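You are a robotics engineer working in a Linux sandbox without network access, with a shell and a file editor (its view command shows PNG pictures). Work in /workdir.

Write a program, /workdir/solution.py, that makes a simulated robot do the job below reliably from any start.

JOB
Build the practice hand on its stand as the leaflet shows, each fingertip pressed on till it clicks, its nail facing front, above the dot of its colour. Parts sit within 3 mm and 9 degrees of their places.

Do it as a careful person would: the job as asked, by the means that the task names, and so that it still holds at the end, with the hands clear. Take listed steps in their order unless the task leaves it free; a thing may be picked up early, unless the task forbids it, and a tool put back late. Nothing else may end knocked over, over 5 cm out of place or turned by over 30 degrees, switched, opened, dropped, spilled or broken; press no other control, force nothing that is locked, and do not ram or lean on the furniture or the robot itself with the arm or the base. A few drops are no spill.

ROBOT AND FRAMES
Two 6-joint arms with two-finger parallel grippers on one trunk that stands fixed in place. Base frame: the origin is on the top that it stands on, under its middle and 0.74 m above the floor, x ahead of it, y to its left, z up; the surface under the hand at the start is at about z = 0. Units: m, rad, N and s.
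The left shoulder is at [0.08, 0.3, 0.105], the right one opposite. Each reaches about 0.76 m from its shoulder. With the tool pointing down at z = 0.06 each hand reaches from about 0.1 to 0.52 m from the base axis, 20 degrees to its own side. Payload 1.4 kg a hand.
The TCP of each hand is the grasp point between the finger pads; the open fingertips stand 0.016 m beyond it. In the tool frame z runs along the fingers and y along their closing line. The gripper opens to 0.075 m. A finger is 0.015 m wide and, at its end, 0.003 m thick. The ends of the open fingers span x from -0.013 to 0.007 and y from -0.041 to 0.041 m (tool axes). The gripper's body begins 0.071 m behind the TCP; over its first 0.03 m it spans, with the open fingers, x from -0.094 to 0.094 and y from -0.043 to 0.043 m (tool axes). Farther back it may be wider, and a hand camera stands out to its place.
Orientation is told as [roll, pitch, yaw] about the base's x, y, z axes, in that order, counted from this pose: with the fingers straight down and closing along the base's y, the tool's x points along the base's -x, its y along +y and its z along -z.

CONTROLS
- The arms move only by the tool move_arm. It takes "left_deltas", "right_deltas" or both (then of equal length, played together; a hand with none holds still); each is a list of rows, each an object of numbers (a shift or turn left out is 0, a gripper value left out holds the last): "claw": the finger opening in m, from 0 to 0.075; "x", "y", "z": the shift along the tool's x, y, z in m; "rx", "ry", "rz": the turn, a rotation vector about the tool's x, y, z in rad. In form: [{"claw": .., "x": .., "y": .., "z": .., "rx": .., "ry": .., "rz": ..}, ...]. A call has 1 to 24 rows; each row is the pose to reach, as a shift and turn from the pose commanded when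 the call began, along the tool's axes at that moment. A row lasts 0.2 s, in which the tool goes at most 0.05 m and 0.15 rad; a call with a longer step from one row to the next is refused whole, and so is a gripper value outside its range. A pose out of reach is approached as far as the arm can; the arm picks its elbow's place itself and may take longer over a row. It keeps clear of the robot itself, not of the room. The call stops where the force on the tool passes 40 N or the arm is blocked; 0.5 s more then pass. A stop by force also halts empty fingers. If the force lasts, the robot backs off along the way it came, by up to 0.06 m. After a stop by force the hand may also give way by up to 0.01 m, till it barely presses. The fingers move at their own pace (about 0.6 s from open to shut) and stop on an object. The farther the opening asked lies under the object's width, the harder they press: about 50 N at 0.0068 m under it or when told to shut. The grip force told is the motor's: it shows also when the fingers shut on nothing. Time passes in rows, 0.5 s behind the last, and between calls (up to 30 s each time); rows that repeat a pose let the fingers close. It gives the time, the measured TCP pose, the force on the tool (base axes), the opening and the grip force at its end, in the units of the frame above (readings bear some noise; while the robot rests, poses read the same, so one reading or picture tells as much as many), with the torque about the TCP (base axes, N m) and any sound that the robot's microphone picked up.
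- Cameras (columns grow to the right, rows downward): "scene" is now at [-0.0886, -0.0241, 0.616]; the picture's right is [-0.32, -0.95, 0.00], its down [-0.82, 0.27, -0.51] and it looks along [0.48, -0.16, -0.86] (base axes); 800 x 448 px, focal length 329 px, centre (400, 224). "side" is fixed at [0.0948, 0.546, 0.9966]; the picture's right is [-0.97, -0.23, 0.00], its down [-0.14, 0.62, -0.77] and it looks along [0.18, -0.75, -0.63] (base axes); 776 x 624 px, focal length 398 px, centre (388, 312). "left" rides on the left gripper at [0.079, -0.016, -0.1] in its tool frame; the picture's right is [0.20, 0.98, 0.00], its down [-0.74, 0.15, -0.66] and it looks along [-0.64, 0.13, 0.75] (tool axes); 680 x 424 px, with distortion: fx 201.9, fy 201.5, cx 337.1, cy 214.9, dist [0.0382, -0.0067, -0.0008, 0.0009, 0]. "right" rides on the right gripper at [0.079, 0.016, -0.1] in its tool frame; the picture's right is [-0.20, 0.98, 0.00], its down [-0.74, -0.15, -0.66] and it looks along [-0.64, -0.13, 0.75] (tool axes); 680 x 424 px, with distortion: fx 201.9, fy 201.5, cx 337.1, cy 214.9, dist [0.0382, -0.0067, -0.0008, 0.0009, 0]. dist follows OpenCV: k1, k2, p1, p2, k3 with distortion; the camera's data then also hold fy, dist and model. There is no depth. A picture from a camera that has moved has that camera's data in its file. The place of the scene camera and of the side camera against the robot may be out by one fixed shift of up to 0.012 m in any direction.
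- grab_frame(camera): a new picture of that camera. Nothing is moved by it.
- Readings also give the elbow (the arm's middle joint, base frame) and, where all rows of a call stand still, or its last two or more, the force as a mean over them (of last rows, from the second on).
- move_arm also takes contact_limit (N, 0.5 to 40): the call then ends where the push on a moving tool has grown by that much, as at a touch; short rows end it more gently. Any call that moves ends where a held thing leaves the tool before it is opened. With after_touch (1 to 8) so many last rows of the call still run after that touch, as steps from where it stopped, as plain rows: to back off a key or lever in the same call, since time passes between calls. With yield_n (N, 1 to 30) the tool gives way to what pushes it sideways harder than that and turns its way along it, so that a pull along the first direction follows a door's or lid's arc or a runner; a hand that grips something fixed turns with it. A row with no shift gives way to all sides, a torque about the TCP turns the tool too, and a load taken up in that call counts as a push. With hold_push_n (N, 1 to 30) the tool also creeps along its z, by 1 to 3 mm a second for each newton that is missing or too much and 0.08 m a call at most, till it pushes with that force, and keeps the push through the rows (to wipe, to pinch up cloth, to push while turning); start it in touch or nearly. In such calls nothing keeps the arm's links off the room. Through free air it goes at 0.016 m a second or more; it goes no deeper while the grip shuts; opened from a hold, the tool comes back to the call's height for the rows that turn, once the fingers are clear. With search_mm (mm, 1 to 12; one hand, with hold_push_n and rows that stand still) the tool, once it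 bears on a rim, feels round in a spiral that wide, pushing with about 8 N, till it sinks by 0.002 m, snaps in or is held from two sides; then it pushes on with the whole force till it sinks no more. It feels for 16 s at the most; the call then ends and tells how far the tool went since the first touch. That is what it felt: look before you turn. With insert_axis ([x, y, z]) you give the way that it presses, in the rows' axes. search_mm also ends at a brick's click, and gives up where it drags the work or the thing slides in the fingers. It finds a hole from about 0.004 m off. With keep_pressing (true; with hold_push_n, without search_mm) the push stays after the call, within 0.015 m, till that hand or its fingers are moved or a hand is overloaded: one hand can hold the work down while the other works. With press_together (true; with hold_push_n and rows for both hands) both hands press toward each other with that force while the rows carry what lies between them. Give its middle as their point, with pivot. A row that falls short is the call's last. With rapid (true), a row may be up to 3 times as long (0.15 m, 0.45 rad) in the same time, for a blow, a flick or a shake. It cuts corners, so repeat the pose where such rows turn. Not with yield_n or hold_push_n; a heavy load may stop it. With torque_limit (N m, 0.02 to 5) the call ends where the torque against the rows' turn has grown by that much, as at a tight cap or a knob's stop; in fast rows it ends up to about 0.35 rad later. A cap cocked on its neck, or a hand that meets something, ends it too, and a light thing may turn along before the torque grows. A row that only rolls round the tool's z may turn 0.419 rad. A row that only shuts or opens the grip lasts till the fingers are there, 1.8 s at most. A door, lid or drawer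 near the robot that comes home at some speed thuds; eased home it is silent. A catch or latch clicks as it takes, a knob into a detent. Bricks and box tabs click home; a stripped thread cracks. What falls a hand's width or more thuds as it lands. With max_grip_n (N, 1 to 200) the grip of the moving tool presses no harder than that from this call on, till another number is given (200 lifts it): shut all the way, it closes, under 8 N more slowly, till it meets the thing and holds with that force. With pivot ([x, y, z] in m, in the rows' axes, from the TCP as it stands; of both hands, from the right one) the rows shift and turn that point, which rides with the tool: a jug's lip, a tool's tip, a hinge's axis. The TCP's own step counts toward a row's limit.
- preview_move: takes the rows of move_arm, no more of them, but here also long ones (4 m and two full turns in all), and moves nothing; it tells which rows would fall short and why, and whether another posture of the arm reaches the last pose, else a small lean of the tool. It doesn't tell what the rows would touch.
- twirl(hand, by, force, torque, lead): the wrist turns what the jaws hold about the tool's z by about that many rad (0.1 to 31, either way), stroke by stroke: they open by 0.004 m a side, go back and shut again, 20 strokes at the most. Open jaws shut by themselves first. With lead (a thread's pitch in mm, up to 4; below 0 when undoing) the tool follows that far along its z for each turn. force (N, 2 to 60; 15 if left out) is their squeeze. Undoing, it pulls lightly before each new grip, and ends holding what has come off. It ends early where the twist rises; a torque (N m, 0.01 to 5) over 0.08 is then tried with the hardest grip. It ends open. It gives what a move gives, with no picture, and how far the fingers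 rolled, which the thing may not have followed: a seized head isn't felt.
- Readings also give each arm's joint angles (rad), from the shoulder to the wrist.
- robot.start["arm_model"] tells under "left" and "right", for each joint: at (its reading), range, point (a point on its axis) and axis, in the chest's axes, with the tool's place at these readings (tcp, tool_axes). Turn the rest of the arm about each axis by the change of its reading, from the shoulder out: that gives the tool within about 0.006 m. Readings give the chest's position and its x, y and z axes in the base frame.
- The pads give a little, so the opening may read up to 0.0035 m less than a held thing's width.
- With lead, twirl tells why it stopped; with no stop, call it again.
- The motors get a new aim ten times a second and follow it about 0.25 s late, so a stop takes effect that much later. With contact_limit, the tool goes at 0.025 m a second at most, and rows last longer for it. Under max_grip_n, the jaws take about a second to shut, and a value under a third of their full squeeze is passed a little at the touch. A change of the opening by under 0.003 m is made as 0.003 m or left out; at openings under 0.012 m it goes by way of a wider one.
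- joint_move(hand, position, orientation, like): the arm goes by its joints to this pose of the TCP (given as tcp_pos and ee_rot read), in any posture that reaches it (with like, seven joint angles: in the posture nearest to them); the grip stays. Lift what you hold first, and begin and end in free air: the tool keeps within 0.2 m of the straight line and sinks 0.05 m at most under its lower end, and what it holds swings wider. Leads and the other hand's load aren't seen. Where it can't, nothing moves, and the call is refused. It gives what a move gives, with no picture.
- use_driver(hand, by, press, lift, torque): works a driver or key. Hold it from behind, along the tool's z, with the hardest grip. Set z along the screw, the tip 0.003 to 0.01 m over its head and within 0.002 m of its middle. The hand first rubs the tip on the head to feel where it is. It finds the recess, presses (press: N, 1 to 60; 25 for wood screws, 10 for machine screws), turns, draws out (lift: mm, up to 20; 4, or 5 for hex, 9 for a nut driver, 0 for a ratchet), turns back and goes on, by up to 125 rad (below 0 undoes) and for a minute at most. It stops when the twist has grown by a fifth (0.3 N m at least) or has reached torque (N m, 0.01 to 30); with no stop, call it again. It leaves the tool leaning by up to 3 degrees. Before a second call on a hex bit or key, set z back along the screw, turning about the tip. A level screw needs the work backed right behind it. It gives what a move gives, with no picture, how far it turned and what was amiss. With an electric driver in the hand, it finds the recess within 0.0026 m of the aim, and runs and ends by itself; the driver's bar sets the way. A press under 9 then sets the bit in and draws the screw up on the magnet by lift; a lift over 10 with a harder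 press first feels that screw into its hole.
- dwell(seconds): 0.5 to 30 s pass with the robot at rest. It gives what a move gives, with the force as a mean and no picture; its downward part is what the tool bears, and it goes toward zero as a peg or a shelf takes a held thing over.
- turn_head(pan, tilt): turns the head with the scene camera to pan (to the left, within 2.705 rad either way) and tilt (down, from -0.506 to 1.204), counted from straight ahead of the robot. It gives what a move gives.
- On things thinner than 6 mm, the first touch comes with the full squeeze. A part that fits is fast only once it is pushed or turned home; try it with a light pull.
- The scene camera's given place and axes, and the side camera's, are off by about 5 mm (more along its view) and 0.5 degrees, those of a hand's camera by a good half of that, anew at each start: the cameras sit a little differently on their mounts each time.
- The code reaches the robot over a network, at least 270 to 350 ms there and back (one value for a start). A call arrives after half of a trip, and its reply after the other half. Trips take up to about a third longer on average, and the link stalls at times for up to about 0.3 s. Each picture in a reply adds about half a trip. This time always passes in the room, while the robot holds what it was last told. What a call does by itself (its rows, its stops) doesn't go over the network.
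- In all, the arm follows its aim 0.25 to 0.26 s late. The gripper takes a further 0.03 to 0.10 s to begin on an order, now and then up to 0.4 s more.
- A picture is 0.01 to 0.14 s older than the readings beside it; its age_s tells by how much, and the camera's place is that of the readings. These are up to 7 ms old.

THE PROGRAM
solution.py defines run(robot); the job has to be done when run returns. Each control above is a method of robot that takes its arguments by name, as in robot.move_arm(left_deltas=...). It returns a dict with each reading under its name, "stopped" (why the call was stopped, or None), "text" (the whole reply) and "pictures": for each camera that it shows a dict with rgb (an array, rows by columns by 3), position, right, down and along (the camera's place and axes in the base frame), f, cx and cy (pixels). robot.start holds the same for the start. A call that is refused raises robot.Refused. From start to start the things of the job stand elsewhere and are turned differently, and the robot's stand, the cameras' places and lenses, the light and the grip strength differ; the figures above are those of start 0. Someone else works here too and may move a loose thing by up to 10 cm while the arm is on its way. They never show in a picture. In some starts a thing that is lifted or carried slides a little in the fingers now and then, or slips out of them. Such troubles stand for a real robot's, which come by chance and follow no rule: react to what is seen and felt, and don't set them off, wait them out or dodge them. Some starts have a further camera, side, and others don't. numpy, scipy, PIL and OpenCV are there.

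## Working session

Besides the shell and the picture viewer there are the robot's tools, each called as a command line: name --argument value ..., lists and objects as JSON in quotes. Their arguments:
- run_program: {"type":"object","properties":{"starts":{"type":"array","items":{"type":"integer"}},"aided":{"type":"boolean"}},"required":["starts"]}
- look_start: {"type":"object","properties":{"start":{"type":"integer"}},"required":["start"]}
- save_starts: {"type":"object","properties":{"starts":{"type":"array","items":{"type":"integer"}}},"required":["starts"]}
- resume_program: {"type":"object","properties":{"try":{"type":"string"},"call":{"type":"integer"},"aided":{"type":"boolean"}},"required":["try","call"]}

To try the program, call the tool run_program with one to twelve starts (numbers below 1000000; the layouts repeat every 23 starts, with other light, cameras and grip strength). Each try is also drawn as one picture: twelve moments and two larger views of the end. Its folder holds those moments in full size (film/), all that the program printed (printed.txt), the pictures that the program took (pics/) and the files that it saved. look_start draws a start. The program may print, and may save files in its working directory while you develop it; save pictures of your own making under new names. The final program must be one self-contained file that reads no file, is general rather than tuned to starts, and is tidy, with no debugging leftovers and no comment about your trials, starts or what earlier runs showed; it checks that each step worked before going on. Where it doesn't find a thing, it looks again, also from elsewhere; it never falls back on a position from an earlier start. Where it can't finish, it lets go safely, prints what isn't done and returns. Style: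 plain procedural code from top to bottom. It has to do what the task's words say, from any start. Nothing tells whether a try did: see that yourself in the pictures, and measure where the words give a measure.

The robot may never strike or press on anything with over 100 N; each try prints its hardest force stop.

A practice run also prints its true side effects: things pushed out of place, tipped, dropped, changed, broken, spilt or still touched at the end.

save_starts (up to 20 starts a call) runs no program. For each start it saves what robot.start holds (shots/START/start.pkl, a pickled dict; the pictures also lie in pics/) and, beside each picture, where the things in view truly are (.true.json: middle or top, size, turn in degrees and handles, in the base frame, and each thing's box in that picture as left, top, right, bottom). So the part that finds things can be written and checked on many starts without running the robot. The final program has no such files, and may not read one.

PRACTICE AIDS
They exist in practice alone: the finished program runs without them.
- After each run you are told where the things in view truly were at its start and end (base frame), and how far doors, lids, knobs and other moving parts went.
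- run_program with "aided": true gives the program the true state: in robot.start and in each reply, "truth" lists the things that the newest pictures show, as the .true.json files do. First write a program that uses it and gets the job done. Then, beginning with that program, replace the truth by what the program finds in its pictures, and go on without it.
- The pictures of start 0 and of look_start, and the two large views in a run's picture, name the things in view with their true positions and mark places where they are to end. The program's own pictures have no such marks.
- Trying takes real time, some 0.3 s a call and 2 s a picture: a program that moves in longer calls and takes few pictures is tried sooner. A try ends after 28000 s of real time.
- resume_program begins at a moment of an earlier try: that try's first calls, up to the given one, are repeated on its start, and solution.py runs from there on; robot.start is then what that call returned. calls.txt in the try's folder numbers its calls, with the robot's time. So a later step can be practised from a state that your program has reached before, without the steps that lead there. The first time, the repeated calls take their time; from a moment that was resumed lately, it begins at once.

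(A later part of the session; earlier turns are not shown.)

```bash
cd /workdir && sed -n 1,560p final.py
```

```text
"""Build the practice hand on its stand.

The hand cameras survey the table. Outlines of the things are fitted to each picture in one filter, which also learns
how far the arms' readings are off. Each part is then taken, taken anew where its grip does not suit its place, put
into its socket under sight and, if it is a tip, pressed till it clicks. After any trouble the table is surveyed again.
"""
from copy import deepcopy
from itertools import product

import cv2
import numpy as np
from scipy import ndimage
from scipy.spatial import ConvexHull
from scipy.spatial.transform import Rotation

MM = 0.001
DEG = np.pi / 180
EX, EY, EZ = np.eye(3)


# ---------------------------------------------------------------- poses

def turn(v):
    return cv2.Rodrigues(np.array(v, float))[0]


def turn_vector(R):
    return Rotation.from_matrix(R).as_rotvec()


def pose(R=None, p=(0, 0, 0)):
    T = np.eye(4)
    if R is not None:
        T[:3, :3] = R
    T[:3, 3] = p
    return T


def shift(x, y, z):
    return pose(p=(x, y, z))


def spin(axis, angle):
    return pose(turn(axis * angle))


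def inverse(T):
    return pose(T[:3, :3].T, -T[:3, :3].T @ T[:3, 3])


def carry(T, points):
    return points @ T[:3, :3].T + T[:3, 3]


def nudged(T, d):
    """T shifted by d[:3] and turned by d[3:], both in its own axes."""
    return T @ pose(turn(d[3:]), d[:3])


def offset(A, B):
    """The nudge that takes pose A to pose B."""
    D = inverse(A) @ B
    return np.r_[D[:3, 3], turn_vector(D[:3, :3])]


def swing(A, B):
    """The matrix that turns a small nudge of pose A into that of pose B, which rides on A."""
    D = inverse(B) @ A
    R = D[:3, :3]
    return np.block([[R, np.cross(np.eye(3), D[:3, 3]) @ R], [np.zeros((3, 3)), R]])


def moved(T, v):
    return pose(T[:3, :3], T[:3, 3] + v)


def doubt(place, angle, tilt=None, height=None):
    """Standard deviations of a pose, from millimetres and degrees."""
    tilt, height = angle if tilt is None else tilt, place if height is None else height
    return np.array([place * MM, place * MM, height * MM, tilt * DEG, tilt * DEG, angle * DEG])


def norm(v):
    return np.linalg.norm(v, axis=-1)


def unit(v):
    return v / np.maximum(norm(v), 1e-12)[..., None]


# ---------------------------------------------------------------- the arms' geometry

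HANDS = ('left', 'right')
SIDE = {'left': 1, 'right': -1}
OTHER = {'left': 'right', 'right': 'left'}
POINTING_DOWN = np.diag([-1.0, 1, -1])
AXES = (2, 1, 1, 1, 0, 2)
LINKS = np.array([[0, 0, 0.105], [0.02, 0, 0], [0, 0, 0.264], [-0.06, 0, 0.245], [0, 0, 0.0739], [0, 0, 0]])
TCP = shift(0.044, 0, 0.1665)
LOWEST = np.array([-2.58, -1.536, 0.5, -1.536, -1.536, -2.059])
HIGHEST = np.array([2.58, 2.059, 3.054, 1.536, 1.536, 2.059])
MASSES = ((1, [0, 0, 0.13], 1.0), (2, [-0.05, 0, 0.13], 0.9),
          (3, [0, 0, 0.06], 0.45), (4, [0.04, 0, 0], 0.4), (5, [0, 0, 0.06], 0.8))
FLEX = np.array([0, 0.74, 0.59, 3.8, 10.2, 0]) * 0.001
DROOP = np.array([0, 0.6, 0.4, 1.9, 1.7, 0]) * 0.001
BACKLASH = np.array([2.7, 1.1, 0.1, 0.2, 0.9, 0.3]) * 0.001
STIFFNESS = np.array([80.0, 80, 80, 10, 10, 10])
FOOT = {hand: shift(0.06, 0.3 * SIDE[hand], 0) for hand in HANDS}
PARKED = {hand: np.array([1.2 * SIDE[hand], 0.1, 0.8, 1.3, 0, 0]) for hand in HANDS}
FOOT_LEAN = np.array([5.4, 0.5, -1.5, -1.3, -16.6, 0]) * 0.001
MOUNT = {hand: shift(0.079, -0.0163 * SIDE[hand], -0.1003) @ spin(EZ, (-90 - 11.7 * SIDE[hand]) * DEG)
         @ spin(EX, 41.06 * DEG) @ spin(EZ, np.pi) for hand in HANDS}


def link_frames(foot, q):
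    """Poses of the six links, and last of the tool, for joint angles q (..., 6)."""
    frames = [foot]
    for k, axis in enumerate(AXES):
        a, b = (axis + 1) % 3, (axis + 2) % 3
        step = np.tile(shift(*LINKS[k]), q.shape[:-1] + (1, 1))
        step[..., a, a] = step[..., b, b] = np.cos(q[..., k])
        step[..., b, a], step[..., a, b] = np.sin(q[..., k]), -np.sin(q[..., k])
        frames.append(frames[-1] @ step)
    return frames[1:] + [frames[-1] @ TCP]


def forward(foot, q):
    return link_frames(foot, q)[-1]


def backward(foot, T):
    """Joint angles for the tool poses T (..., 4, 4); nan where they are out of reach."""
    T = inverse(foot) @ T @ inverse(TCP)
    x, y, z = np.moveaxis(T[..., :3, 3], -1, 0)
    swivel = np.arctan2(y, x)
    c, s = np.cos(swivel)[..., None], np.sin(swivel)[..., None]
    out, aside = c * T[..., 0, :3] + s * T[..., 1, :3], c * T[..., 1, :3] - s * T[..., 0, :3]
    pitch = np.arctan2(out[..., 2], T[..., 2, 2]) % (2 * np.pi)
    x = np.hypot(x, y) - LINKS[1, 0] - LINKS[4, 2] * np.sin(pitch)
    z = z - LINKS[0, 2] - LINKS[4, 2] * np.cos(pitch)
    upper, lower = norm(LINKS[2]), norm(LINKS[3])
    bend = (x * x + z * z - upper ** 2 - lower ** 2) / (2 * upper * lower)
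    bend = np.arccos(np.where(abs(bend) < 1, bend, np.nan))
    shoulder = np.arctan2(x, z) - np.arctan2(lower * np.sin(bend), upper + lower * np.cos(bend))
    elbow = bend - np.arctan2(LINKS[3, 0], LINKS[3, 2])
    return np.stack([swivel, shoulder, elbow, pitch - shoulder - elbow, -np.arcsin(aside[..., 2].clip(-1, 1)),
                     np.arctan2(aside[..., 0], aside[..., 1])], -1)


def joint_slopes(foot, q, T):
    """The nudge of pose T, which rides on the tool, for a turn of each joint."""
    return np.array([swing(F, T)[:, 3 + axis] for F, axis in zip(link_frames(foot, q), AXES)]).T


def torques(frames, place, force):
    """The torque about each joint of a force at a place."""
    joints = np.stack([F[..., :3, 3] for F in frames[:6]], -2)
    axes = np.stack([F[..., :3, axis] for F, axis in zip(frames, AXES)], -2)
    return (np.cross(place[..., None, :] - joints, force) * axes).sum(-1)


def loads(q):
    """The torque of the arm's weight about each joint."""
    frames = link_frames(np.eye(4), q)
    return sum(torques(frames, frames[k][..., :3, :3] @ middle + frames[k][..., :3, 3],
                       -9.81 * mass * EZ) * (np.arange(6) <= k)
               for k, middle, mass in MASSES)


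def sag(q, effort=0.0):
    """How far the links hang off what their motors read, under their weight and the torques of a push."""
    load = loads(q) - effort
    return FLEX * load + DROOP * np.tanh(load / 0.1)


def read_tool(reading, hand):
    return pose(Rotation.from_euler('xyz', reading[hand + '_ee_rot']).as_matrix() @ POINTING_DOWN,
                reading[hand + '_tcp_pos'])


def camera_as_told(picture):
    U, _, V = np.linalg.svd(np.c_[picture['right'], picture['down'], picture['along']])
    return pose(U @ V, picture['position'])


# ---------------------------------------------------------------- solids

def ring(z, a, b, r, x=0.0, y=0.0, n=6):
    """A rectangle of half sides a, b with corners rounded by r (mm), at height z."""
    t = np.concatenate([np.linspace(k, k + 1, n + 1) for k in range(4)]) * np.pi / 2
    sx, sy = np.repeat([1, -1, -1, 1], n + 1), np.repeat([1, 1, -1, -1], n + 1)
    return np.c_[x + sx * (a - r) + r * np.cos(t), y + sy * (b - r) + r * np.sin(t), z + 0 * t] * MM


def solid(pieces, marks=()):
    """Convex pieces (colour, points) and marks (colour, colour around it, closed outline, lean).

    A mark with a lean is an edge of a hole's chamfer, which shows only from its front (1) or its back (-1).
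    """
    corners, planes, first, edges, faces, colours = [], [], [], [], [], []
    for colour, points in pieces:
        hull = ConvexHull(points)
        _, keep, face = np.unique(hull.equations.round(5), axis=0, return_index=True, return_inverse=True)
        face = face.ravel() + sum(map(len, planes))
        first.append(sum(map(len, planes)))
        planes.append(hull.equations[keep])
        for k in range(3):
            other = hull.neighbors[:, k]
            real = face < face[other]
            edges.append(np.delete(hull.simplices, k, 1)[real] + sum(map(len, corners)))
            faces.append(np.c_[face, face[other]][real])
            colours += [(colour, -1)] * real.sum()
        corners.append(points)
    bulk = np.vstack(corners)
    planes = np.vstack(planes)
    faces = np.vstack(faces)
    normals = [planes[faces]]
    for colour, around, line, lean in marks:
        up = unit(np.cross(line - line.mean(0), np.roll(line, -1, 0) - line.mean(0)).sum(0))
        k = np.arange(len(line))
        edges.append(np.c_[k, np.roll(k, -1)] + sum(map(len, corners)))
        inward = np.cross(up, unit(np.roll(line, -1, 0) - line))
        both = np.stack([up + 0 * line, lean * (up + inward) if lean else up + 0 * line], 1)
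        normals.append(np.concatenate([both, -(both * line[:, None]).sum(2, keepdims=True)], 2))
        colours += [(colour, around)] * len(line)
        corners.append(line)
    centre = (bulk.min(0) + bulk.max(0)) / 2
    return dict(corners=np.vstack(corners), bulk=bulk, planes=planes, first=np.array(first), edges=np.vstack(edges),
                sides=np.concatenate(normals), edge_colours=np.array(colours), colours=np.array([c for c, _ in pieces]),
                centre=centre, radius=norm(bulk - centre).max())


def cast(shape, eye, rays):
    """Depth at which each ray from eye enters the shape (inf if it misses) and the colour met there."""
    depth, colour = np.full(len(rays), np.inf), np.full(len(rays), -1)
    to = shape['centre'] - eye
    near = np.flatnonzero(norm(np.cross(unit(rays), to)) < shape['radius'])
    if len(near):
        planes = shape['planes'].astype(np.float32)
        slope = rays[near].astype(np.float32) @ planes[:, :3].T
        t = -(planes[:, :3] @ eye + planes[:, 3]).astype(np.float32) / np.where(slope == 0, np.float32(1e-12), slope)
        enter = np.maximum.reduceat(np.where(slope < 0, t, -np.inf), shape['first'], 1)
        leave = np.minimum.reduceat(np.where(slope >= 0, t, np.inf), shape['first'], 1)
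        enter = np.where((enter < leave) & (enter > 0), enter, np.inf)
        depth[near], colour[near] = enter.min(1), shape['colours'][enter.argmin(1)]
    return depth, colour


def cast_all(placed, rays):
    """Depth, colour and number of the nearest of the placed shapes (shape, pose in the camera's frame)."""
    depth, colour, owner = np.full(len(rays), np.inf), np.full(len(rays), -1), np.full(len(rays), -1)
    for k, (shape, T) in enumerate(placed):
        d, c = cast(shape, -T[:3, :3].T @ T[:3, 3], rays @ T[:3, :3])
        nearer = d < depth
        depth[nearer], colour[nearer], owner[nearer] = d[nearer], c[nearer], k
    return depth, colour, owner


def pixels(view, points):
    return points[..., :2] / np.maximum(points[..., 2:], 1e-6) * view['f'] + view['centre']


def rays_at(view, uv):
    return np.concatenate([(uv - view['centre']) / view['f'], np.ones(uv.shape[:-1] + (1,))], -1)


def in_picture(view, uv, border=0):
    h, w = view['valid'].shape
    u, v = np.rint(np.clip(uv, -1, 9999)).astype(int).T
    inside = (u >= 0) & (u < w) & (v >= 0) & (v < h)
    return inside & (view['valid'][v.clip(0, h - 1), u.clip(0, w - 1)] > border)


def outline(view, placed, k, spacing=3.0):
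    """Points on the visible outline and marks of placed shape k, with what lies on either side of them."""
    shape, T = placed[k]
    eye = -T[:3, :3].T @ T[:3, 3]
    facing = shape['sides'][..., :3] @ eye + shape['sides'][..., 3] > 0
    mark = shape['edge_colours'][:, 1] >= 0
    chosen = np.flatnonzero(np.where(mark, facing.all(1), facing[:, 0] != facing[:, 1]))
    a, b = shape['corners'][shape['edges'][chosen].T]
    middle = (a + b) / 2 - eye
    length = np.cumsum(norm(np.cross(b - a, unit(middle))) / np.maximum(norm(middle), 0.04)) * view['f'].mean()
    at = np.arange(spacing / 2, length[-1], spacing) if len(length) else np.zeros(0)
    e = np.searchsorted(length, at)
    start = np.r_[0, length][e]
    part = (at - start) / (length[e] - start)
    local = a[e] + part[:, None] * (b - a)[e]
    point = carry(T, local)
    uv = pixels(view, point)
    keep = (point[:, 2] > 0.02) & in_picture(view, uv, 4)
    e, local, point, uv = e[keep], local[keep], point[keep], uv[keep]
    along, edge = unit((b - a)[e]), chosen[e]
    sides = shape['sides'][edge, :, :3]
    outward = np.where(mark[edge, None], np.cross(along, sides[:, 0]), sides.sum(1))
    tangent = unit(pixels(view, carry(T, local + 1e-4 * along)) - uv)
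    normal = np.c_[tangent[:, 1], -tangent[:, 0]]
    normal *= np.sign(((pixels(view, carry(T, local + 1e-4 * outward)) - uv) * normal).sum(1))[:, None]
    inner, outer = shape['edge_colours'][edge].T
    depth, colour, owner = cast_all(placed, rays_at(view, np.vstack([uv - normal, uv + 2.5 * normal])))
    n = len(uv)
    own = ((owner[:n] == k) & ((colour[:n] == inner) | mark[edge])
           & (depth[:n] > point[:, 2] - np.where(mark[edge], 0.006, 0.02)))
    free = np.where(mark[edge], (owner[n:] == k) & (depth[n:] > point[:, 2] - 0.006) | (depth[n:] > point[:, 2]),
                    (colour[n:] != inner) & ((depth[n:] > point[:, 2] - 0.002) | (owner[n:] == k)))
    keep = own & free
    found = dict(local=local, uv=uv, normal=normal, inner=inner, outer=np.where(mark[edge], outer, colour[n:]))
    return {key: value[keep] for key, value in found.items()}


def sample(image, uv):
    uv = uv.astype(np.float32)
    flat = uv.reshape(-1, 2)
    flat = np.pad(flat, ((0, -len(flat) % 1024 + 1024), (0, 0))).reshape(-1, 1024, 2)
    got = cv2.remap(image, flat, None, cv2.INTER_LINEAR, borderMode=cv2.BORDER_REPLICATE)
    return got.reshape((-1,) + image.shape[2:])[:uv.size // 2].reshape(uv.shape[:-1] + image.shape[2:])


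def edge_profiles(view, line, reach):
    """For each outline point, the steps of colour along its normal: their places (px) and how well they suit."""
    steps = np.arange(-reach - 3, reach + 3.25, 0.5)
    uv = line['uv'][:, None] + steps[:, None] * line['normal'][:, None]
    aside = line['normal'][:, None, ::-1] * [0.8, -0.8]
    colour = sum(sample(view['rgb'], uv + k * aside) for k in (-1, 0, 1)) / 3
    like = np.zeros(uv.shape[:2], np.float32)
    for c in np.unique(line['inner']):
        like[line['inner'] == c] = sample(view['like'][c], uv[line['inner'] == c])
    inner, outer = (like[:, :-12] + like[:, 2:-10]) / 2, (like[:, 10:-2] + like[:, 12:]) / 2
    change = unit(colour[:, 10:-2] - colour[:, 2:-10])
    slope = colour[:, 2:] - colour[:, :-2]
    before, here, after = [(slope[:, k:slope.shape[1] - 10 + k] * change).sum(-1) for k in (4, 5, 6)]
    strength = norm(slope)
    peak = (strength[:, 5:-5] >= strength[:, 4:-6]) & (strength[:, 5:-5] > strength[:, 6:-4])
    fine = np.clip((after - before) / np.maximum(2 * (2 * here - before - after), 1e-6), -1, 1)
    any_step = 0.3 * ((line['inner'] == STEEL) & (line['outer'] != SKIN))[:, None]
    suit = peak * np.clip(inner - outer, any_step, 1) * np.clip(here / 0.04, 0, 1)
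    best = np.argsort(-suit, 1)[:, :3]
    return np.take_along_axis(steps[6:-6] + 0.5 * fine, best, 1), np.take_along_axis(suit, best, 1)


def pixel_slopes(view, T, line):
    """How far each outline point moves along its normal (px) as its shape, at T in the camera, is nudged."""
    point = carry(T, line['local'])
    nf = line['normal'] * view['f']
    own = np.c_[nf, -(nf * point[:, :2]).sum(1) / point[:, 2]] / point[:, 2:] @ T[:3, :3]
    return np.c_[own, np.cross(line['local'], own)]


# ---------------------------------------------------------------- pictures

SKIN, GREY, PURPLE, WHITE, DARK, RED, PINK, YELLOW, TEAL, BLUE, HOLE, STEEL = range(12)
HUES = {SKIN: (-35, 24, 0.06, 0.16), RED: (7, 17, 0.4, 0.7), PINK: (28, 19, 0.15, 0.35), YELLOW: (-82, 22, 0.25, 0.6),
        TEAL: (178, 25, 0.2, 0.5), BLUE: (127, 25, 0.3, 0.55)}


def ramp(x, low, high):
    return np.clip((x - low) / (high - low), 0, 1)


def table_tint(picture):
    """The colour cast of a camera, from the bright surfaces in its picture."""
    rgb = picture['rgb'][8:230:4, ::4].reshape(-1, 3) + 4.0
    rgb = rgb[rgb[:, 1] >= np.percentile(rgb[:, 1], 60)]
    return np.median(rgb / rgb[:, 1:2], 0)


def prepare(picture, tint):
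    """The picture without distortion and colour cast, with a map of likeness for each colour."""
    f = np.array([picture['f'], picture.get('fy', picture['f'])])
    centre = np.array([picture['cx'], picture['cy']]) - 0.5
    K = np.array([[f[0], 0, centre[0]], [0, f[1], centre[1]], [0, 0, 1]])
    h, w = picture['rgb'].shape[:2]
    u, v = cv2.initUndistortRectifyMap(K, np.array(picture.get('dist', np.zeros(5)), float),
                                       None, K, (w, h), cv2.CV_32FC1)
    rgb = cv2.remap((picture['rgb'] + np.float32(4)) / tint.astype(np.float32),
                    u, v, cv2.INTER_CUBIC, borderMode=cv2.BORDER_REPLICATE)
    rgb = np.maximum(rgb, 1) / np.percentile(rgb[:h // 2:3, ::3, 1], 90)
    red, green, blue = np.log(cv2.GaussianBlur(rgb, (0, 0), 0.6)).transpose(2, 0, 1)
    depth, hue = cv2.cartToPolar(red - green, blue - green, angleInDegrees=True)
    like = {c: ramp(abs((hue - middle + 180) % 360 - 180), width, width / 2) * ramp(depth, low, high)
            for c, (middle, width, low, high) in HUES.items()}
    like.update(dict.fromkeys((GREY, PURPLE, DARK, HOLE), -4 * green))
    like.update({WHITE: 4 * green, STEEL: -like[SKIN]})
    valid = np.minimum(np.minimum(u, w - 1 - u), np.minimum(v - 2, h - 1 - v))
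    return dict(rgb=rgb, like=like, valid=valid, f=f, centre=centre, depth=depth)


# ---------------------------------------------------------------- the things of the job (mm)
# A part's origin lies where it rests on its seat; z is up, -y its front, +x the thumb's side.
# A loft is a stack of rounded rectangles, each given as: z, half length, half width, corner radius, x, y.

FINGERS = {'thumb': (30, 10.75), 'index finger': (50, 9.0), 'long finger': (62, 9.0),
           'ring finger': (50, 9.0), 'little finger': (34, 8.0)}
TIPS = {'red tip': (RED, 9.6), 'pink tip': (PINK, 8.1), 'yellow tip': (YELLOW, 8.1),
        'teal tip': (TEAL, 8.1), 'blue tip': (BLUE, 7.67)}
PLATES = {'leaflet': 24, 'stand': 24, 'finger holder': 16, 'palm holder': 20}
HOLDERS = ('finger holder', 'palm holder')
SOCKETS = dict(zip(FINGERS, [(61, 0, 50), (33, 0, 82), (11, 0, 82), (-11, 0, 82), (-33, 0, 82)]))
FINGER_GIRTH = [(0, 0.94), (0.1, 0.975), (0.33, 0.942), (0.58, 0.985), (0.85, 0.9), (1, 0.862)]
OVAL = 0.947
TIP_GIRTH = [(0, 0.978), (6, 0.995), (12, 0.993), (18, 0.935), (23, 0.765), (25.5, 0.52), (26.9, 0.11)]
NAIL = [(9, 3.0, -7.9, 0.55), (11, 5.95, -7.75, 1.9), (18, 7.05, -7.7, 3.05),
        (26, 6.65, -7.3, 2.65), (32, 4.95, -7.0, 1.25), (35, 2.5, -6.7, 0.2), (36, 0.8, -6.8, 0.2)]
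WRIST = [(0, 28.8, 19.65), (1.5, 29.9, 20.45), (10.6, 29.15, 19.8),
         (22.2, 27.8, 18.85), (32.7, 27.6, 17.8), (42, 27.9, 17.0)]
PALM = [(0, 27.6, 16.9, 0), (5.7, 29.6, 16.75, 0.1), (19.2, 35.5, 16.4, 1.6),
        (40.4, 41.05, 15.6, 0), (61.7, 45.05, 14.9, 0), (79.8, 45.9, 12.9, 0.1), (82, 43.3, 10.7, 0)]
THUMB_BALL = [(8, 9.4, 9.4, 26.0), (17.3, 17.05, 14.9, 33.9), (32, 17.8, 14.0, 51.2),
              (42.2, 14.8, 12.6, 57.8), (50, 11.1, 10.9, 61.0)]
# Pegs: half length, half width, height; the holes for them are a little wider, and both are chamfered.
WRIST_TENON, PALM_TENON, PEG, STUD = (14.95, 9.95, -16), (13.9, 6.95, -20), (5.15, 4.0, -14), (3.85, 2.9, 9)
HOLE_PLAY, HOLE_CHAMFER, PEG_CHAMFER = 0.33, 1.0, 0.7
# A jaw's cross sections: z, x of its back and front edge, thickness at the back and at the front.
JAW = np.array([(-66, -94, 7, 14, 26), (-49, -94, 6, 12, 26.5), (-36, -65, 6, 9, 20),
                (-27, -50, 6, 7, 15.5), (-9, -27, 6, 4.5, 6.5), (16, -6.5, 5, 2.8, 2.8)])

# Each part's place in the finished hand, in the leaflet's order: what it sits on, and where.
SEATS = {'wrist': ('stand', shift(0, 8 * MM, 0)), 'palm': ('wrist', shift(0, 0, 42 * MM)),
         **{name: ('palm', shift(*np.array(at) * MM)) for name, at in SOCKETS.items()},
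         **{tip: (finger, shift(0, 0, FINGERS[finger][0] * MM)) for tip, finger in zip(TIPS, FINGERS)}}
# Where the parts are kept, unless they have been left lying about.
STORES = {'wrist': ('palm holder', shift(0, -55 * MM, 0)), 'palm': ('palm holder', shift(-12.6 * MM, 50 * MM, 4 * MM)),
          **{name: ('finger holder', shift(x * MM, 50 * MM, 2 * MM))
             for name, x in zip(FINGERS, (-39, 78, 39, -78, 0))},
          **{name: ('finger holder', shift(x * MM, -50 * MM, 0)) for name, x in zip(TIPS, (0, 39, -78, 78, -39))}}


def loft(rows, x=0.0, y=0.0, z=0.0):
    return np.array([(*row, 0, 0)[:6] for row in rows], float) + [z, 0, 0, 0, x, y]


def oblong(z, a, b, x=0.0, y=0.0):
    return ring(z, a, b, 0.3, x, y, n=1)


def peg_of(name):
    return STUD if name in TIPS else PEG if name in FINGERS else PALM_TENON if name == 'palm' else WRIST_TENON


def alike(name, T):
    """The poses in which a part looks and fits as it does at T."""
    return [T] if name in TIPS or name == 'palm' else [T, T @ spin(EZ, np.pi)]


def peg(size, z=0.0):
    a, b, height = size
    c = np.sign(height) * PEG_CHAMFER
    return STEEL, loft(sorted([(0, a, b, 1.0), (height - c, a, b, 1.0), (height, a - abs(c), b - abs(c), 0.4)]), z=z)


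def hole(size, around, x, y, z):
    play = 2 * HOLE_PLAY if around == GREY else HOLE_PLAY
    a, b, facing = size[0] + play, size[1] + play, 1 if size[2] < 0 else -1
    return [(HOLE, around, oblong(z - facing * HOLE_CHAMFER, a, b, x, y)[::facing], 1),
            (HOLE, around, oblong(z, a + HOLE_CHAMFER, b + HOLE_CHAMFER, x, y)[::facing], -1)]


def built(lofts, marks=(), extra=(), facets=6):
    pieces = [(colour, np.vstack([ring(*row, n=facets if row[3] > 2 else 2) for row in rows[k:k + 2]]))
              for colour, rows in lofts if colour is not None for k in range(len(rows) - 1)]
    shape = solid(pieces + list(extra), marks)
    shape['lofts'] = [rows * MM for _, rows in lofts]
    for key, points in (('hull', shape['bulk']),
                        ('coloured',
                         np.vstack([points for colour, points in pieces + list(extra) if colour != STEEL]))):
        shape[key] = points[ConvexHull(points).vertices]
    shape['blur'] = np.diag(np.r_[[0.12 * MM] * 3, [0.15 * MM / shape['radius']] * 3] ** 2)
    return shape


def stand_shape():
    marks = hole(WRIST_TENON, PURPLE, 0, 8, 0) + [(WHITE, PURPLE, oblong(0, 71.1, 12.1, 0, -36), 0)]
    marks += [(colour, WHITE, ring(0, 8.5, 8.5, 8.5, x, -36), 0)
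              for (colour, _), (x, _, _) in zip(TIPS.values(), SOCKETS.values())]
    return built([(PURPLE, loft([(-22, 75, 55, 12.2), (-1, 75, 55, 12.2), (0, 74, 54, 11.2)]))], marks)


def on_leaflet(points):
    """Points of the sheet (x, height) on its leaning board; its drawing of the stand's dots lies where the stand has
    them."""
    return np.c_[points[:, 0], 0.528 * points[:, 1] - 0.040, points[:, 1]]


def leaflet_shape():
    marks = [(colour, WHITE, on_leaflet(ring(0, 8, 7, 7, x, 7)), 0)
             for (colour, _), x in zip(TIPS.values(), (57, 32, 12, -8.5, -29))]
    marks += [(PURPLE, WHITE, on_leaflet(ring(0, 68.5, 44.5, 9, 1.5, 37.5)), 0)]
    drawn_stand = np.array([(-45, -9), (29, -16), (45, 2), (45, 9), (-27, 16), (-45, 0)])
    marks += [(PURPLE, WHITE, on_leaflet((size * drawn_stand + at) * MM), 0)
              for size, *at in ((1, -275, 149), (1.08, -175.5, 126.5),
                                (0.84, -73.5, 122), (0.85, -149, 4), (0.6, -274.5, -1.5))]
    shape = built([(WHITE, loft([(-24, 210, 97, 1, -123, 44.4), (241, 210, 3, 1, -123, 90.4)]))], marks)
    return dict(shape, blur=np.diag(doubt(2, 1) ** 2))


def holder_shape(name):
    kept = {part: T[:2, 3] / MM for part, (on, T) in STORES.items() if on == name}
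    pins = [(GREY, loft([(0, 2.6, 1.8, 0.5), (7, 2.6, 1.8, 0.5)], *at)) for part, at in kept.items() if part in TIPS]
    holes = [mark for part, at in kept.items() if part not in TIPS for mark in hole(peg_of(part), GREY, *at, 0)]
    return built([(GREY, loft([(0.8 - PLATES[name], 100, 120, 10), (0, 100, 120, 10)]))] + pins, holes)


def wrist_shape():
    return built([(SKIN, loft([(z, a, b, b * 0.999) for z, a, b in WRIST])), peg(WRIST_TENON)],
                 hole(PALM_TENON, SKIN, 0, 0, 42))


def palm_shape():
    lofts = [(SKIN, loft([(z, a, b, b * 0.985, x) for z, a, b, x in rows])) for rows in (PALM, THUMB_BALL)]
    return built(lofts + [peg(PALM_TENON)], [mark for at in SOCKETS.values() for mark in hole(PEG, SKIN, *at)])


def finger_shape(length, girth):
    body = loft([(t * length, girth * s, girth * s * OVAL, girth * s * OVAL) for t, s in FINGER_GIRTH])
    return built([(SKIN, body), peg(PEG), peg(STUD, length)], facets=5)


def tip_shape(colour, girth):
    body = loft([(z, 8 * s, 8 * s * OVAL, 8 * s * OVAL) for z, s in TIP_GIRTH]) * np.r_[1, [girth / 8] * 5]
    t = np.array([-1, -1, -0.67, -0.33, 0, 0.33, 0.67, 1, 1])
    back = np.r_[0.6, np.zeros(7), 0.6]
    nail = np.vstack([np.c_[t * w * girth / 8, (y + curl * t * t + back) * girth / 8, z + 0 * t]
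                      for z, w, y, curl in NAIL]) * MM
    nail_room = loft([(z, w, 0.45 * w, 0.45 * w, 0, y + 0.45 * w) for z, w, y, _ in NAIL]) * np.r_[1, [girth / 8] * 5]
    return built([(SKIN, body), (None, nail_room)], hole(STUD, SKIN, 0, 0, 0), [(colour, nail)], facets=5)


def jaw_shape(side):
    rims = [np.array([(back, 0, z), (front, 0, z), (back, thin, z), (front, thick, z)]) * [MM, side * MM, MM]
            for z, back, front, thin, thick in JAW]
    return solid([(DARK, np.vstack(rims[k:k + 2])) for k in range(len(rims) - 1)])


SHAPES = {'leaflet': leaflet_shape(), 'stand': stand_shape(),
          'finger holder': holder_shape('finger holder'), 'palm holder': holder_shape('palm holder'),
          'wrist': wrist_shape(), 'palm': palm_shape(), **{name: finger_shape(*size) for name, size in FINGERS.items()},
          **{name: tip_shape(*look) for name, look in TIPS.items()}}
JAWS = {side: jaw_shape(side) for side in (-1, 1)}
GRIPPER = solid([(DARK, np.array([(x, y, z) for x in (-94, 9) for y in (-65, 65) for z in (-61, -200)]) * MM)])


# ---------------------------------------------------------------- what is known, and how well

OFFSETS, FOOTING, MOUNTING, DRIFT = (slice(k, k + 6) for k in range(0, 24, 6))
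ARM_DOUBT = (np.array([12, 6, 10, 25, 28, 36, 6, 3, 2, 3, 3, 0, 2.5, 1.5, 4, 3, 3, 3, 0.8, 0.7, 0.7, 1.5, 1.5, 1.5])
             * 0.001)
EDGE_BIAS = 0.25
IN_SOCKET = doubt(0.3, 1.5, tilt=0.9, height=0.25)


def new_job(robot):
    job = dict(robot=robot, arms={}, things={}, room=[], clutter=np.zeros((1, 1), np.float32),
               random=np.random.default_rng(0), clicks=0,
               placed=set(), done=set(), surveys=0, tried=[], rounds=[])
    for k, hand in enumerate(HANDS):
        job['arms'][hand] = dict(at=slice(24 * k, 24 * k + 24), fix=np.zeros(24),
                                 way=np.zeros(6), lag=np.array([-PLAY, PLAY]),
                                 effort=np.zeros(6), aim=None, aim_known=False,
                                 last_look=None, tints=[], holds=None, refused=[])
    for k, name in enumerate(SHAPES):
```

```bash
cd /workdir && sed -n 560,1070p final.py
```

```text
    for k, name in enumerate(SHAPES):
        job['things'][name] = dict(at=slice(48 + 6 * k, 54 + 6 * k), on=None, pose=None)
    job['cov'] = np.diag(np.r_[ARM_DOUBT, ARM_DOUBT, np.zeros(6 * len(SHAPES))] ** 2)
    note(job, robot.start)
    return job


def note(job, reading):
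    job['reading'] = reading
    job['clicks'] += any(line.startswith('heard') and ('snap' in line or 'click' in line)
                         for line in reading['text'].split('\n'))
    for hand, arm in job['arms'].items():
        arm['read'] = backward(FOOT[hand], read_tool(reading, hand))
        arm['sag'] = sag(arm['read'], arm['effort'])
        arm['gap'] = reading[hand + '_finger_gap']


def foot_of(job, hand):
    return nudged(FOOT[hand], FOOT_LEAN + job['arms'][hand]['fix'][FOOTING])


def misreading(arm):
    return arm['fix'][OFFSETS] + arm['fix'][DRIFT]


def joints_of(job, hand):
    """The angles at which the links truly stand."""
    arm = job['arms'][hand]
    return arm['read'] + arm['sag'] - BACKLASH * arm['way'] + misreading(arm)


def mount_of(job, hand):
    return nudged(MOUNT[hand], job['arms'][hand]['fix'][MOUNTING])


def where(job, name):
    """The pose of a thing or a tool in the base frame."""
    if name is None:
        return np.eye(4)
    if name in HANDS:
        return forward(foot_of(job, name), joints_of(job, name))
    return where(job, job['things'][name]['on']) @ job['things'][name]['pose']


def camera_of(job, hand):
    return where(job, hand) @ mount_of(job, hand)


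def slopes_of(job, name, T):
    """How pose T, which rides on a thing or a tool, is nudged by each of the unknowns."""
    slopes = np.zeros((6, len(job['cov'])))
    if name in HANDS:
        foot, own = foot_of(job, name), slopes[:, job['arms'][name]['at']]
        own[:, OFFSETS] = own[:, DRIFT] = joint_slopes(foot, joints_of(job, name), T)
        own[:, FOOTING] = swing(foot, T)
    elif name is not None:
        slopes = slopes_of(job, job['things'][name]['on'], T)
        slopes[:, job['things'][name]['at']] = swing(where(job, name), T)
    return slopes


def slopes_in_camera(job, hand, name):
    T = where(job, name)
    slopes = slopes_of(job, name, T) - slopes_of(job, hand, T)
    slopes[:, job['arms'][hand]['at']][:, MOUNTING] -= swing(camera_of(job, hand), T)
    return slopes


def put(job, name, on, T, spread):
    """Take a thing to be at T on another one (None: in the base frame), whatever was known of it before."""
    thing = job['things'][name]
    thing.update(on=on, pose=T, seat=T, play=spread)
    job['cov'][thing['at']] = job['cov'][:, thing['at']] = 0
    loosen(job, name, spread)


def forget(job, name):
    put(job, name, None, None, np.zeros(6))


def loosen(job, name, spread):
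    at = job['things'][name]['at']
    job['cov'][at, at] += np.diag(spread ** 2)


def fade(job, at, kept, spread):
    """Keep only a share of what is known of some unknowns; the rest of their spread comes anew."""
    job['cov'][at] *= kept
    job['cov'][:, at] *= kept
    job['cov'][at, at] += np.diag((1 - kept ** 2) * spread ** 2)


def shake(job, name, kept=0.8):
    """A touch may have moved a part within the play of its socket, and also all that it stands on."""
    while name in SEATS and job['things'][name]['seat'] is not None:
        thing = job['things'][name]
        thing['pose'] = nudged(thing['seat'], kept * offset(thing['seat'], thing['pose']))
        fade(job, thing['at'], kept, thing['play'])
        name = thing['on']
    if name in PLATES:
        loosen(job, name, doubt(0.3, 0.2, 0, 0))


def hand_over(job, name, on):
    """From now on the thing rides on another one, or on a tool; it stays where it is."""
    thing, T = job['things'][name], where(job, name)
    change = np.eye(len(job['cov']))
    change[thing['at']] = slopes_of(job, name, T) - slopes_of(job, on, T)
    job['cov'] = change @ job['cov'] @ change.T
    thing.update(on=on, pose=inverse(where(job, on)) @ T, seat=None)


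def known(job):
    return [name for name, thing in job['things'].items() if thing['pose'] is not None]


def is_loose(job, name):
    return name in SEATS and name in known(job) and job['things'][name]['on'] is None


def snapshot(job):
    return ({hand: job['arms'][hand]['fix'] for hand in HANDS},
            {name: job['things'][name]['pose'] for name in known(job)})


def restore(job, saved, change):
    for hand, fix in saved[0].items():
        job['arms'][hand]['fix'] = fix + change[job['arms'][hand]['at']]
    for name, T in saved[1].items():
        job['things'][name]['pose'] = nudged(T, change[job['things'][name]['at']])


def scene_in_camera(job, hand):
    """The known things, then the hand's own gripper, each with its pose in the camera's frame."""
    tool = inverse(mount_of(job, hand))
    world = tool @ inverse(where(job, hand))
    jaws = [(JAWS[side], tool @ shift(0, side * job['arms'][hand]['gap'] / 2, 0)) for side in (-1, 1)]
    return [(SHAPES[name], world @ where(job, name)) for name in known(job)] + jaws + [(GRIPPER, tool)]


def nearest_steps(line, expected, width):
    """Of each outline point's colour steps the one that suits best near the expected place, and its weight."""
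    weight = line['suit'] * np.exp(-0.5 * ((line['steps'] - expected[:, None]) / width) ** 2)
    best = weight.argmax(1)[:, None]
    return np.take_along_axis(line['steps'], best, 1)[:, 0], np.take_along_axis(weight, best, 1)[:, 0]


def trace(view, placed, k, width):
    """The outline of placed shape k with the colour steps found near it; None if too little of it shows."""
    shape, T = placed[k]
    size = shape['radius'] / max(norm(carry(T, shape['centre'])), 0.05) * view['f'][0]
    line = outline(view, placed, k, np.clip(size / 14, 1.2, 5) * (1.5 if width > 2 else 1))
    if len(line['uv']) < 8:
        return None
    line['steps'], line['suit'] = edge_profiles(view, line, int(2 * width + 2))
    line['slopes'] = pixel_slopes(view, T, line)
    return line


def backing(view, placed, k):
    """How many points of a placed shape's outline a view shows, and how many of them it bears out."""
    line = trace(view, placed, k, 1.2)
    return (0, 0) if line is None else (len(line['uv']), nearest_steps(line, np.zeros(len(line['uv'])), 1.2)[1].sum())


def share_of(counts):
    return counts[..., 1] / (counts[..., 0] + 10)


def fit_round(job, view, slopes, widths, change):
    """One round of matching outlines to a picture: the new change of the unknowns, its gain and the outlines."""
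    placed, order = scene_in_camera(job, view['hand']), known(job)
    lines = {name: trace(view, placed, order.index(name), width) for name, width in widths.items()}
    lines = {name: line for name, line in lines.items() if line is not None}
    if not lines:
        return change, 0 * job['cov'], lines
    A = np.vstack([slopes[name] for name in lines])
    spread, better = job['cov'] @ A.T, change
    for _ in range(3):
        firmness, pull = np.zeros((len(A), len(A))), np.zeros(len(A))
        for k, (name, line) in enumerate(lines.items()):
            J, at = line['slopes'], slice(6 * k, 6 * k + 6)
            step, weight = nearest_steps(line, J @ slopes[name] @ (better - change), widths[name])
            line['weight'], line['support'] = weight, weight.mean()
            weight = weight * ramp(weight.mean(), 0.12, 0.3) / widths[name] ** 2
            unbiased = weight[:, None] * (J - weight @ J / (weight.sum() + EDGE_BIAS ** -2))
            H = unbiased.T @ J
            blur = np.linalg.inv(np.eye(6) + H @ SHAPES[name]['blur'])
            firmness[at, at], pull[at] = blur @ H, blur @ unbiased.T @ step
        gain = spread @ np.linalg.inv(np.eye(len(A)) + firmness @ A @ spread)
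        better = gain @ (pull + firmness @ A @ change)
    return better, gain @ firmness @ spread.T, lines


def fit_view(job, view, names=None, tries=1):
    """Correct what is known by the outlines in a picture, and note in the view what support they found."""
    hand, order = view['hand'], known(job)
    placed, slopes, spreads = scene_in_camera(job, hand), {}, {}
    for name in order if names is None else names:
        shape, T = placed[order.index(name)]
        points = carry(T, shape['bulk'][::5])
        sharp = 0.12 + 5 * shape['radius'] if names is None and is_loose(job, name) else 0.6
        if norm(points).min() < sharp and (in_picture(view, pixels(view, points)) & (points[:, 2] > 0.02)).any():
            slopes[name] = slopes_in_camera(job, hand, name)
            spread = np.sqrt(np.diag(slopes[name] @ job['cov'] @ slopes[name].T))
            spreads[name] = norm([spread[:3].max(), spread[3:5].max() * shape['radius'],
                                  0.0008]) / max(norm(points).mean(), 0.08) * view['f'][0]
    saved, results = snapshot(job), []
    rounds = int(np.clip(2.5 + 2 * np.log(max([1, *spreads.values()])), 2, 7))
    for attempt in range(tries):
        change = job['random'].multivariate_normal(np.zeros(len(job['cov'])), job['cov'] * (attempt > 0),
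                                                   method='eigh', check_valid='ignore')
        for k in range(rounds):
            restore(job, saved, change)
            widths = {name: np.clip(1.2 + 1.3 * spread, 0.8, 12) ** (1 - k / (rounds - 1)) * 0.8 ** (k / (rounds - 1))
                      for name, spread in spreads.items()}
            change, gained, lines = fit_round(job, view, slopes, widths, change)
        results.append((sum(line['weight'].sum() for line in lines.values()), change, gained, lines))
    _, change, gained, lines = max(results, key=lambda result: result[0])
    restore(job, saved, change)
    job['cov'] = job['cov'] - (gained + gained.T) / 2
    view.update(lines=lines, camera=camera_of(job, hand))


def correct(job, slopes, error, noise):
    """Correct what is known by one measurement."""
    gain = job['cov'] @ slopes.T @ np.linalg.inv(slopes @ job['cov'] @ slopes.T + noise)
    restore(job, snapshot(job), gain @ error)
    gained = gain @ slopes @ job['cov']
    job['cov'] = job['cov'] - (gained + gained.T) / 2


def stance(job, hand):
    return {key: job['arms'][hand][key] for key in ('read', 'sag', 'way', 'gap')}


def take_shot(job, hand):
    """A picture of a hand's camera, taken with the arm at rest, and how the arm stood."""
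    for _ in range(3):
        picture = job['robot'].grab_frame(camera=hand)['pictures'][hand]
        if norm(offset(read_tool(job['reading'], hand) @ MOUNT[hand], camera_as_told(picture))[3:]) < 0.006:
            break
        note(job, job['robot'].dwell(seconds=0.5))
    job['arms'][hand]['tints'].append(table_tint(picture))
    return dict(hand=hand, picture=picture, stance=stance(job, hand))


def drift(job):
    """What the readings were last off by holds the less, the farther the arms have gone since."""
    for arm in job['arms'].values():
        kept = np.exp(-0.05 - norm(arm['read'] - arm['last_look']) / 0.4) if arm['last_look'] is not None else 0
        fade(job, slice(arm['at'].start + DRIFT.start, arm['at'].stop), kept, ARM_DOUBT[DRIFT])
        arm.update(fix=np.r_[arm['fix'][:DRIFT.start], kept * arm['fix'][DRIFT]], last_look=arm['read'])


def view_of(job, shot):
    drift(job)
    hand = shot['hand']
    return dict(prepare(shot['picture'], np.median(job['arms'][hand]['tints'], 0)),
                hand=hand, shot=shot, camera=camera_of(job, hand))


def revisit(job, shots):
    """Go through earlier pictures, each with its arm as it stood then."""
    now = {hand: stance(job, hand) for hand in HANDS}
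    try:
        for shot in shots:
            job['arms'][shot['hand']].update(shot['stance'])
            yield view_of(job, shot)
    finally:
        for hand in HANDS:
            job['arms'][hand].update(now[hand])


def look(job, hand, names=None, tries=1):
    view = view_of(job, take_shot(job, hand))
    fit_view(job, view, names, tries)
    return view


def support(view, name):
    """The share of a thing's outline that a view bore out; 1 if too little of it shows to tell."""
    line = view['lines'].get(name)
    return 1.0 if line is None or len(line['uv']) < 25 else line['weight'].mean()


def fork_of(job):
    return dict(job, **deepcopy({key: job[key] for key in ('arms', 'things', 'cov')}))


def try_guesses(job, shots, guesses, spread, colour=None):
    """Fit each guess (name, what it rides on, pose) to the pictures; gives the shares of outline borne out, and the
    poses."""
    forks = [fork_of(job) for _ in guesses]
    for fork, guess in zip(forks, guesses):
        put(fork, *guess, spread)
    for _ in range(2):
        counts = np.zeros((len(forks), 2))
        for view in revisit(job, shots):
            for fork, (name, _, _), count in zip(forks, guesses, counts):
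                fork['arms'][view['hand']].update(stance(job, view['hand']))
                drift(fork)
                fit_view(fork, view, [name])
                for line in view['lines'].values():
                    weight = line['weight'] if colour is None else line['weight'][line['inner'] == colour]
                    count += len(weight), weight.sum()
    return share_of(counts), [fork['things'][name]['pose'] for fork, (name, _, _) in zip(forks, guesses)]


def find_roll(job, shots, name):
    """A finger is nearly round, so its turn about itself is told by its steel ends alone."""
    thing, angles = job['things'][name], np.arange(-90, 90, 6) * DEG
    shares, _ = try_guesses(job, shots, [(name, thing['on'], thing['pose'] @ spin(EZ, angle)) for angle in angles],
                            doubt(1, 0.2, tilt=2), STEEL)
    shares = ndimage.gaussian_filter1d(shares, 1.2, mode='wrap')
    peak = np.angle(np.exp(2j * angles) @ np.maximum(shares - 0.6 * shares.max() - 0.4 * shares.min(), 0) ** 2) / 2
    thing['pose'] = thing['pose'] @ spin(EZ, peak)


def stir(job, name, frame, spread):
    """Let a thing have moved, by a spread that is given in the axes of a frame."""
    at, change = job['things'][name]['at'], swing(frame, where(job, name)) * spread
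    job['cov'][at, at] += change @ change.T


def search_near(job, view, name, frame, spread, tries=14, least=0):
    """See whether a picture bears a thing out clearly better a little way from where it is taken to be."""
    fork, trial = fork_of(job), dict(view)
    stir(fork, name, frame, spread)
    fit_view(fork, trial, [name], tries)
    if name in trial['lines'] and len(trial['lines'][name]['uv']) > 25:
        before, after = (np.array([len(each['lines'][name]['uv']), each['lines'][name]['weight'].sum()])
                         for each in (view, trial))
        if share_of(after) > max(least, 1.12 * share_of(before) + 1.1 / np.sqrt(after[0])):
            job['things'][name]['pose'] = fork['things'][name]['pose']
            stir(job, name, frame, spread / 3)
            return True
    return False


# ---------------------------------------------------------------- keeping clear of things

def jaw_balls():
    balls = []
    for z in (16, 12, 8, 3, -2, -8, -14, -21, -29, -38, -47, -56, -65):
        back, front, thin, thick = (np.interp(z, JAW[:, 0], JAW[:, k]) for k in range(1, 5))
        for t in np.linspace(0, 1, int((front - back) / (5 if z > -15 else 11)) + 2):
            balls += [(back + t * (front - back), y, z, 0) for y in (0, thin + t * (thick - thin))]
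    return np.array(balls) * MM


def string_of_balls(a, b, count):
    return np.linspace(a, b, count) * MM


JAW_BALLS = jaw_balls()
BODY_BALLS = np.vstack([string_of_balls((x, -44, -79, 12), (x, 44, -79, 12), 6) for x in (-86, -66, -46, -26, -6)]
                       + [string_of_balls((-44, 0, -110, 34), (-44, 0, -185, 34), 4),
                          string_of_balls((-88, -25, -98, 13), (-88, 25, -98, 13), 3)])
CAMERA_BALLS = (string_of_balls((-15, 0, -135, 8), (65, 16, -120, 8), 6),
                string_of_balls((88, 17, -113, 24), (0, 0, 0, 0), 1))
LINK_BALLS = {1: np.vstack([string_of_balls((0, 0, 88, 52), (0, 0, 220, 50), 4), np.array([0, 0, 264, 85]) * MM]),
              2: string_of_balls((-55, 0, 20, 42), (-60, 0, 245, 38), 7),
              3: string_of_balls((-15, 0, 74, 34), (-80, 0, 74, 34), 3)}
NO_LOAD = np.zeros((0, 4))
# The robot stops an arm whose outline would enter one of its own zones; each is given by two ends and a radius (mm).
JAW_OUTLINE = np.vstack([string_of_balls((0, -2, 10, 5), (-55, 16, -42, 0), 4),
                         string_of_balls((-2, 6, -28, 9), (-5, 14, -65, 13), 2)])
BODY_OUTLINE = np.vstack([string_of_balls((-76, y, -64, 19), (-5, y, -65, 13), 3) for y in (-24, 24)]
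                         + [string_of_balls((-75, 0, -96, 15), (-45, 0, -180, 30), 4),
                            string_of_balls((-18, 0, -126, 0), (85, 19, -111, 12), 4)])
ARM_ZONES = [((4, -74, 39), (4, 74, 39), 42), ((10, 0, -4), (10, 0, -2), 59),
             ((11, 0, 19), (-11, 0, 279), 42), ((10, 0, -10), (-100, 0, 200), 90)]
POLE_ZONES = [((3, 0, 0), (3, 0, 28), 55), ((20, 0, 22), (-185, 0, 532), 36)]
SHUNNED = 0.02  # a posture at which an arm was stopped is kept this far off
CELL = 0.02  # the grid of the map of things that are no part of the job


def gripper_balls(hand, gap):
    """Balls (x, y, z, radius) that cover the gripper, in the tool's axes."""
    jaw = JAW_BALLS + [0, gap / 2, 0, 0]
    return np.vstack([jaw, jaw * [1, -1, 1, 1], BODY_BALLS, np.vstack(CAMERA_BALLS) * [1, -SIDE[hand], 1, 1]])


def balls_at(T, balls):
    places = balls[:, :3] @ np.swapaxes(T[..., :3, :3], -1, -2) + T[..., None, :3, 3]
    return np.concatenate([places, np.broadcast_to(balls[:, 3:], places.shape[:-1] + (1,))], -1)


def arm_balls(foot, q):
    frames = link_frames(foot, q)
    return np.concatenate([balls_at(frames[k], balls) for k, balls in LINK_BALLS.items()], -2)


def distance(lofts, points):
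    """How far points lie outside the lofts; below zero inside."""
    nearest = np.full(len(points), np.inf)
    x, y, z = points.T
    for rows in lofts:
        a, b, r, x0, y0 = (np.interp(z, rows[:, 0], rows[:, k]) if np.ptp(rows[:, k]) else rows[0, k]
                           for k in range(1, 6))
        u, v = abs(x - x0) - a + r, abs(y - y0) - b + r
        side = np.hypot(np.maximum(u, 0), np.maximum(v, 0)) + np.minimum(np.maximum(u, v), 0) - r
        end = np.maximum(rows[0, 0] - z, z - rows[-1, 0])
        nearest = np.minimum(nearest,
                             np.hypot(np.maximum(side, 0), np.maximum(end, 0)) + np.minimum(np.maximum(side, end), 0))
    return nearest


def obstacle(shape, T, margin=0.0):
    return dict(lofts=shape['lofts'], middle=carry(T, shape['centre']),
                radius=shape['radius'], back=inverse(T), margin=margin)


def clearance(obstacles, balls, enough=0.03):
    """For each set of balls (sets, balls, 4) the least room to the obstacles, up to what is enough."""
    room = np.full(len(balls), enough)
    middle = balls[..., :3].mean(1)
    radius = (norm(balls[..., :3] - middle[:, None]) + balls[..., 3]).max(1)
    for thing in obstacles:
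        reach = thing['radius'] + thing['margin'] + enough
        near = np.flatnonzero(norm(middle - thing['middle']) < radius + reach)
        row, column = np.nonzero(((balls[near, :, :3] - thing['middle']) ** 2).sum(-1)
                                 < (balls[near, :, 3] + reach) ** 2)
        if len(row):
            close = balls[near[row], column]
            np.minimum.at(room, near[row],
                          distance(thing['lofts'], carry(thing['back'], close[:, :3])) - close[:, 3] - thing['margin'])
    return room


def post(x, y, low, high, radius):
    """An upright cylinder as an obstacle."""
    half = (high - low) / 2
    lofts = [loft([(-half, radius, radius, radius), (half, radius, radius, radius)])]
    return obstacle(dict(lofts=lofts, centre=np.zeros(3), radius=np.hypot(half, radius)), shift(x, y, low + half))


def rides_on(job, name, carrier):
    while name not in (carrier, None, *HANDS):
        name = job['things'][name]['on']
    return name == carrier


def surroundings(job, hand, without=()):
    """The things that an arm has to keep clear of."""
    return job['room'] + [obstacle(SHAPES[name], where(job, name), 0.008 * (name == 'leaflet')) for name in known(job)
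                          if name not in without and not rides_on(job, name, hand)]


def load_of(job, hand):
    """Points on the part that a hand holds, as balls in the tool's axes."""
    name = job['arms'][hand]['holds']
    if name is None:
        return NO_LOAD
    bulk = SHAPES[name]['bulk']
    _, keep = np.unique(np.rint(bulk / 0.005), axis=0, return_index=True)
    return np.c_[carry(job['things'][name]['pose'], bulk[keep]), np.zeros(len(keep))]


def zone_room(balls, T, zone):
    """The least room of each set of balls to a zone that lies at T."""
    a, b = (T[..., None, :3, :3] @ (np.array(end) * MM) + T[..., None, :3, 3] for end in zone[:2])
    along = np.clip(((balls[..., :3] - a) * (b - a)).sum(-1) / norm(b - a) ** 2, 0, 1)
    return (norm(balls[..., :3] - a - along[..., None] * (b - a)) - balls[..., 3]).min(-1) - zone[2] * MM


def room_in_robot(hand, read, gap, load):
    """The room that an arm has to the robot's own zones while the other one is parked; the last centimetre counts for
    little."""
    own, other = link_frames(FOOT[hand], read), link_frames(FOOT[OTHER[hand]], PARKED[OTHER[hand]])
    jaw = JAW_OUTLINE + [0, gap / 2, 0, 0]
    tool = balls_at(own[-1], np.vstack([jaw, jaw * [1, -1, 1, 1], BODY_OUTLINE * [1, -SIDE[hand], 1, 1], load[::12]]))
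    arm = np.concatenate([tool, arm_balls(FOOT[hand], read)], -2)
    rooms = [zone_room(tool, T, zone) for T, zone in zip([FOOT[hand], *own[:2]], ARM_ZONES)]
    rooms += [zone_room(arm, T, zone)
              for T, zone in zip([FOOT[OTHER[hand]], *other[:3], np.eye(4), np.eye(4)], ARM_ZONES + POLE_ZONES)]
    return np.maximum(np.min(rooms, 0) - 0.007, np.min(rooms, 0) / 4)


def ease_at(job, hand, q):
    """How far the joints are from the ends of their ranges."""
    read = q - misreading(job['arms'][hand])
    return np.nan_to_num(np.minimum(read - LOWEST, HIGHEST - read).min(-1))


def room_for(job, hand, q, gap, load, obstacles, enough=0.03):
    """The room that an arm has at joint angles q (n, 6), with this opening and load; -1 out of range."""
    room, ease, read = np.full(len(q), -1.0), ease_at(job, hand, q), q - misreading(job['arms'][hand])
    fine, foot, balls = np.flatnonzero(ease > 0.005), foot_of(job, hand), np.vstack([gripper_balls(hand, gap), load])
    for k in range(0, len(fine), 200):
        rows = fine[k:k + 200]
        tool = forward(foot, q[rows])
        sets = balls_at(tool, balls), arm_balls(foot, q[rows])
        above_table = [(b[..., 2] - b[..., 3] - sample(job['clutter'], b[..., :2] / CELL + 50)).min(1) for b in sets]
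        wrist = carry(inverse(foot), (tool @ inverse(TCP))[:, :3, 3])
        off_axis = wrist[:, 0] * np.cos(q[rows, 0]) + wrist[:, 1] * np.sin(q[rows, 0]) - 0.045
        refused = [norm((read[rows] - each) * JOINT_REACH) - SHUNNED for each in job['arms'][hand]['refused']]
        around = [clearance(obstacles, b, enough) for b in sets] + [room_in_robot(hand, read[rows], gap, load)]
        room[rows] = np.min([*around, *above_table, off_axis, 0.9 * ease[rows], *refused], 0)
    return room


# ---------------------------------------------------------------- moving
# A joint stays behind its aim by its friction, so each aim is set ahead by the lag last seen in that direction.

PLAY = np.array([8, 19, 18, 21, 21, 13]) * 0.001
SHOULDER = np.eye(6)[1]
ROW_KEYS = ('x', 'y', 'z', 'rx', 'ry', 'rz')
JOINT_SETS = [np.flatnonzero(k >> np.arange(6) & 1) for k in range(64)]
```

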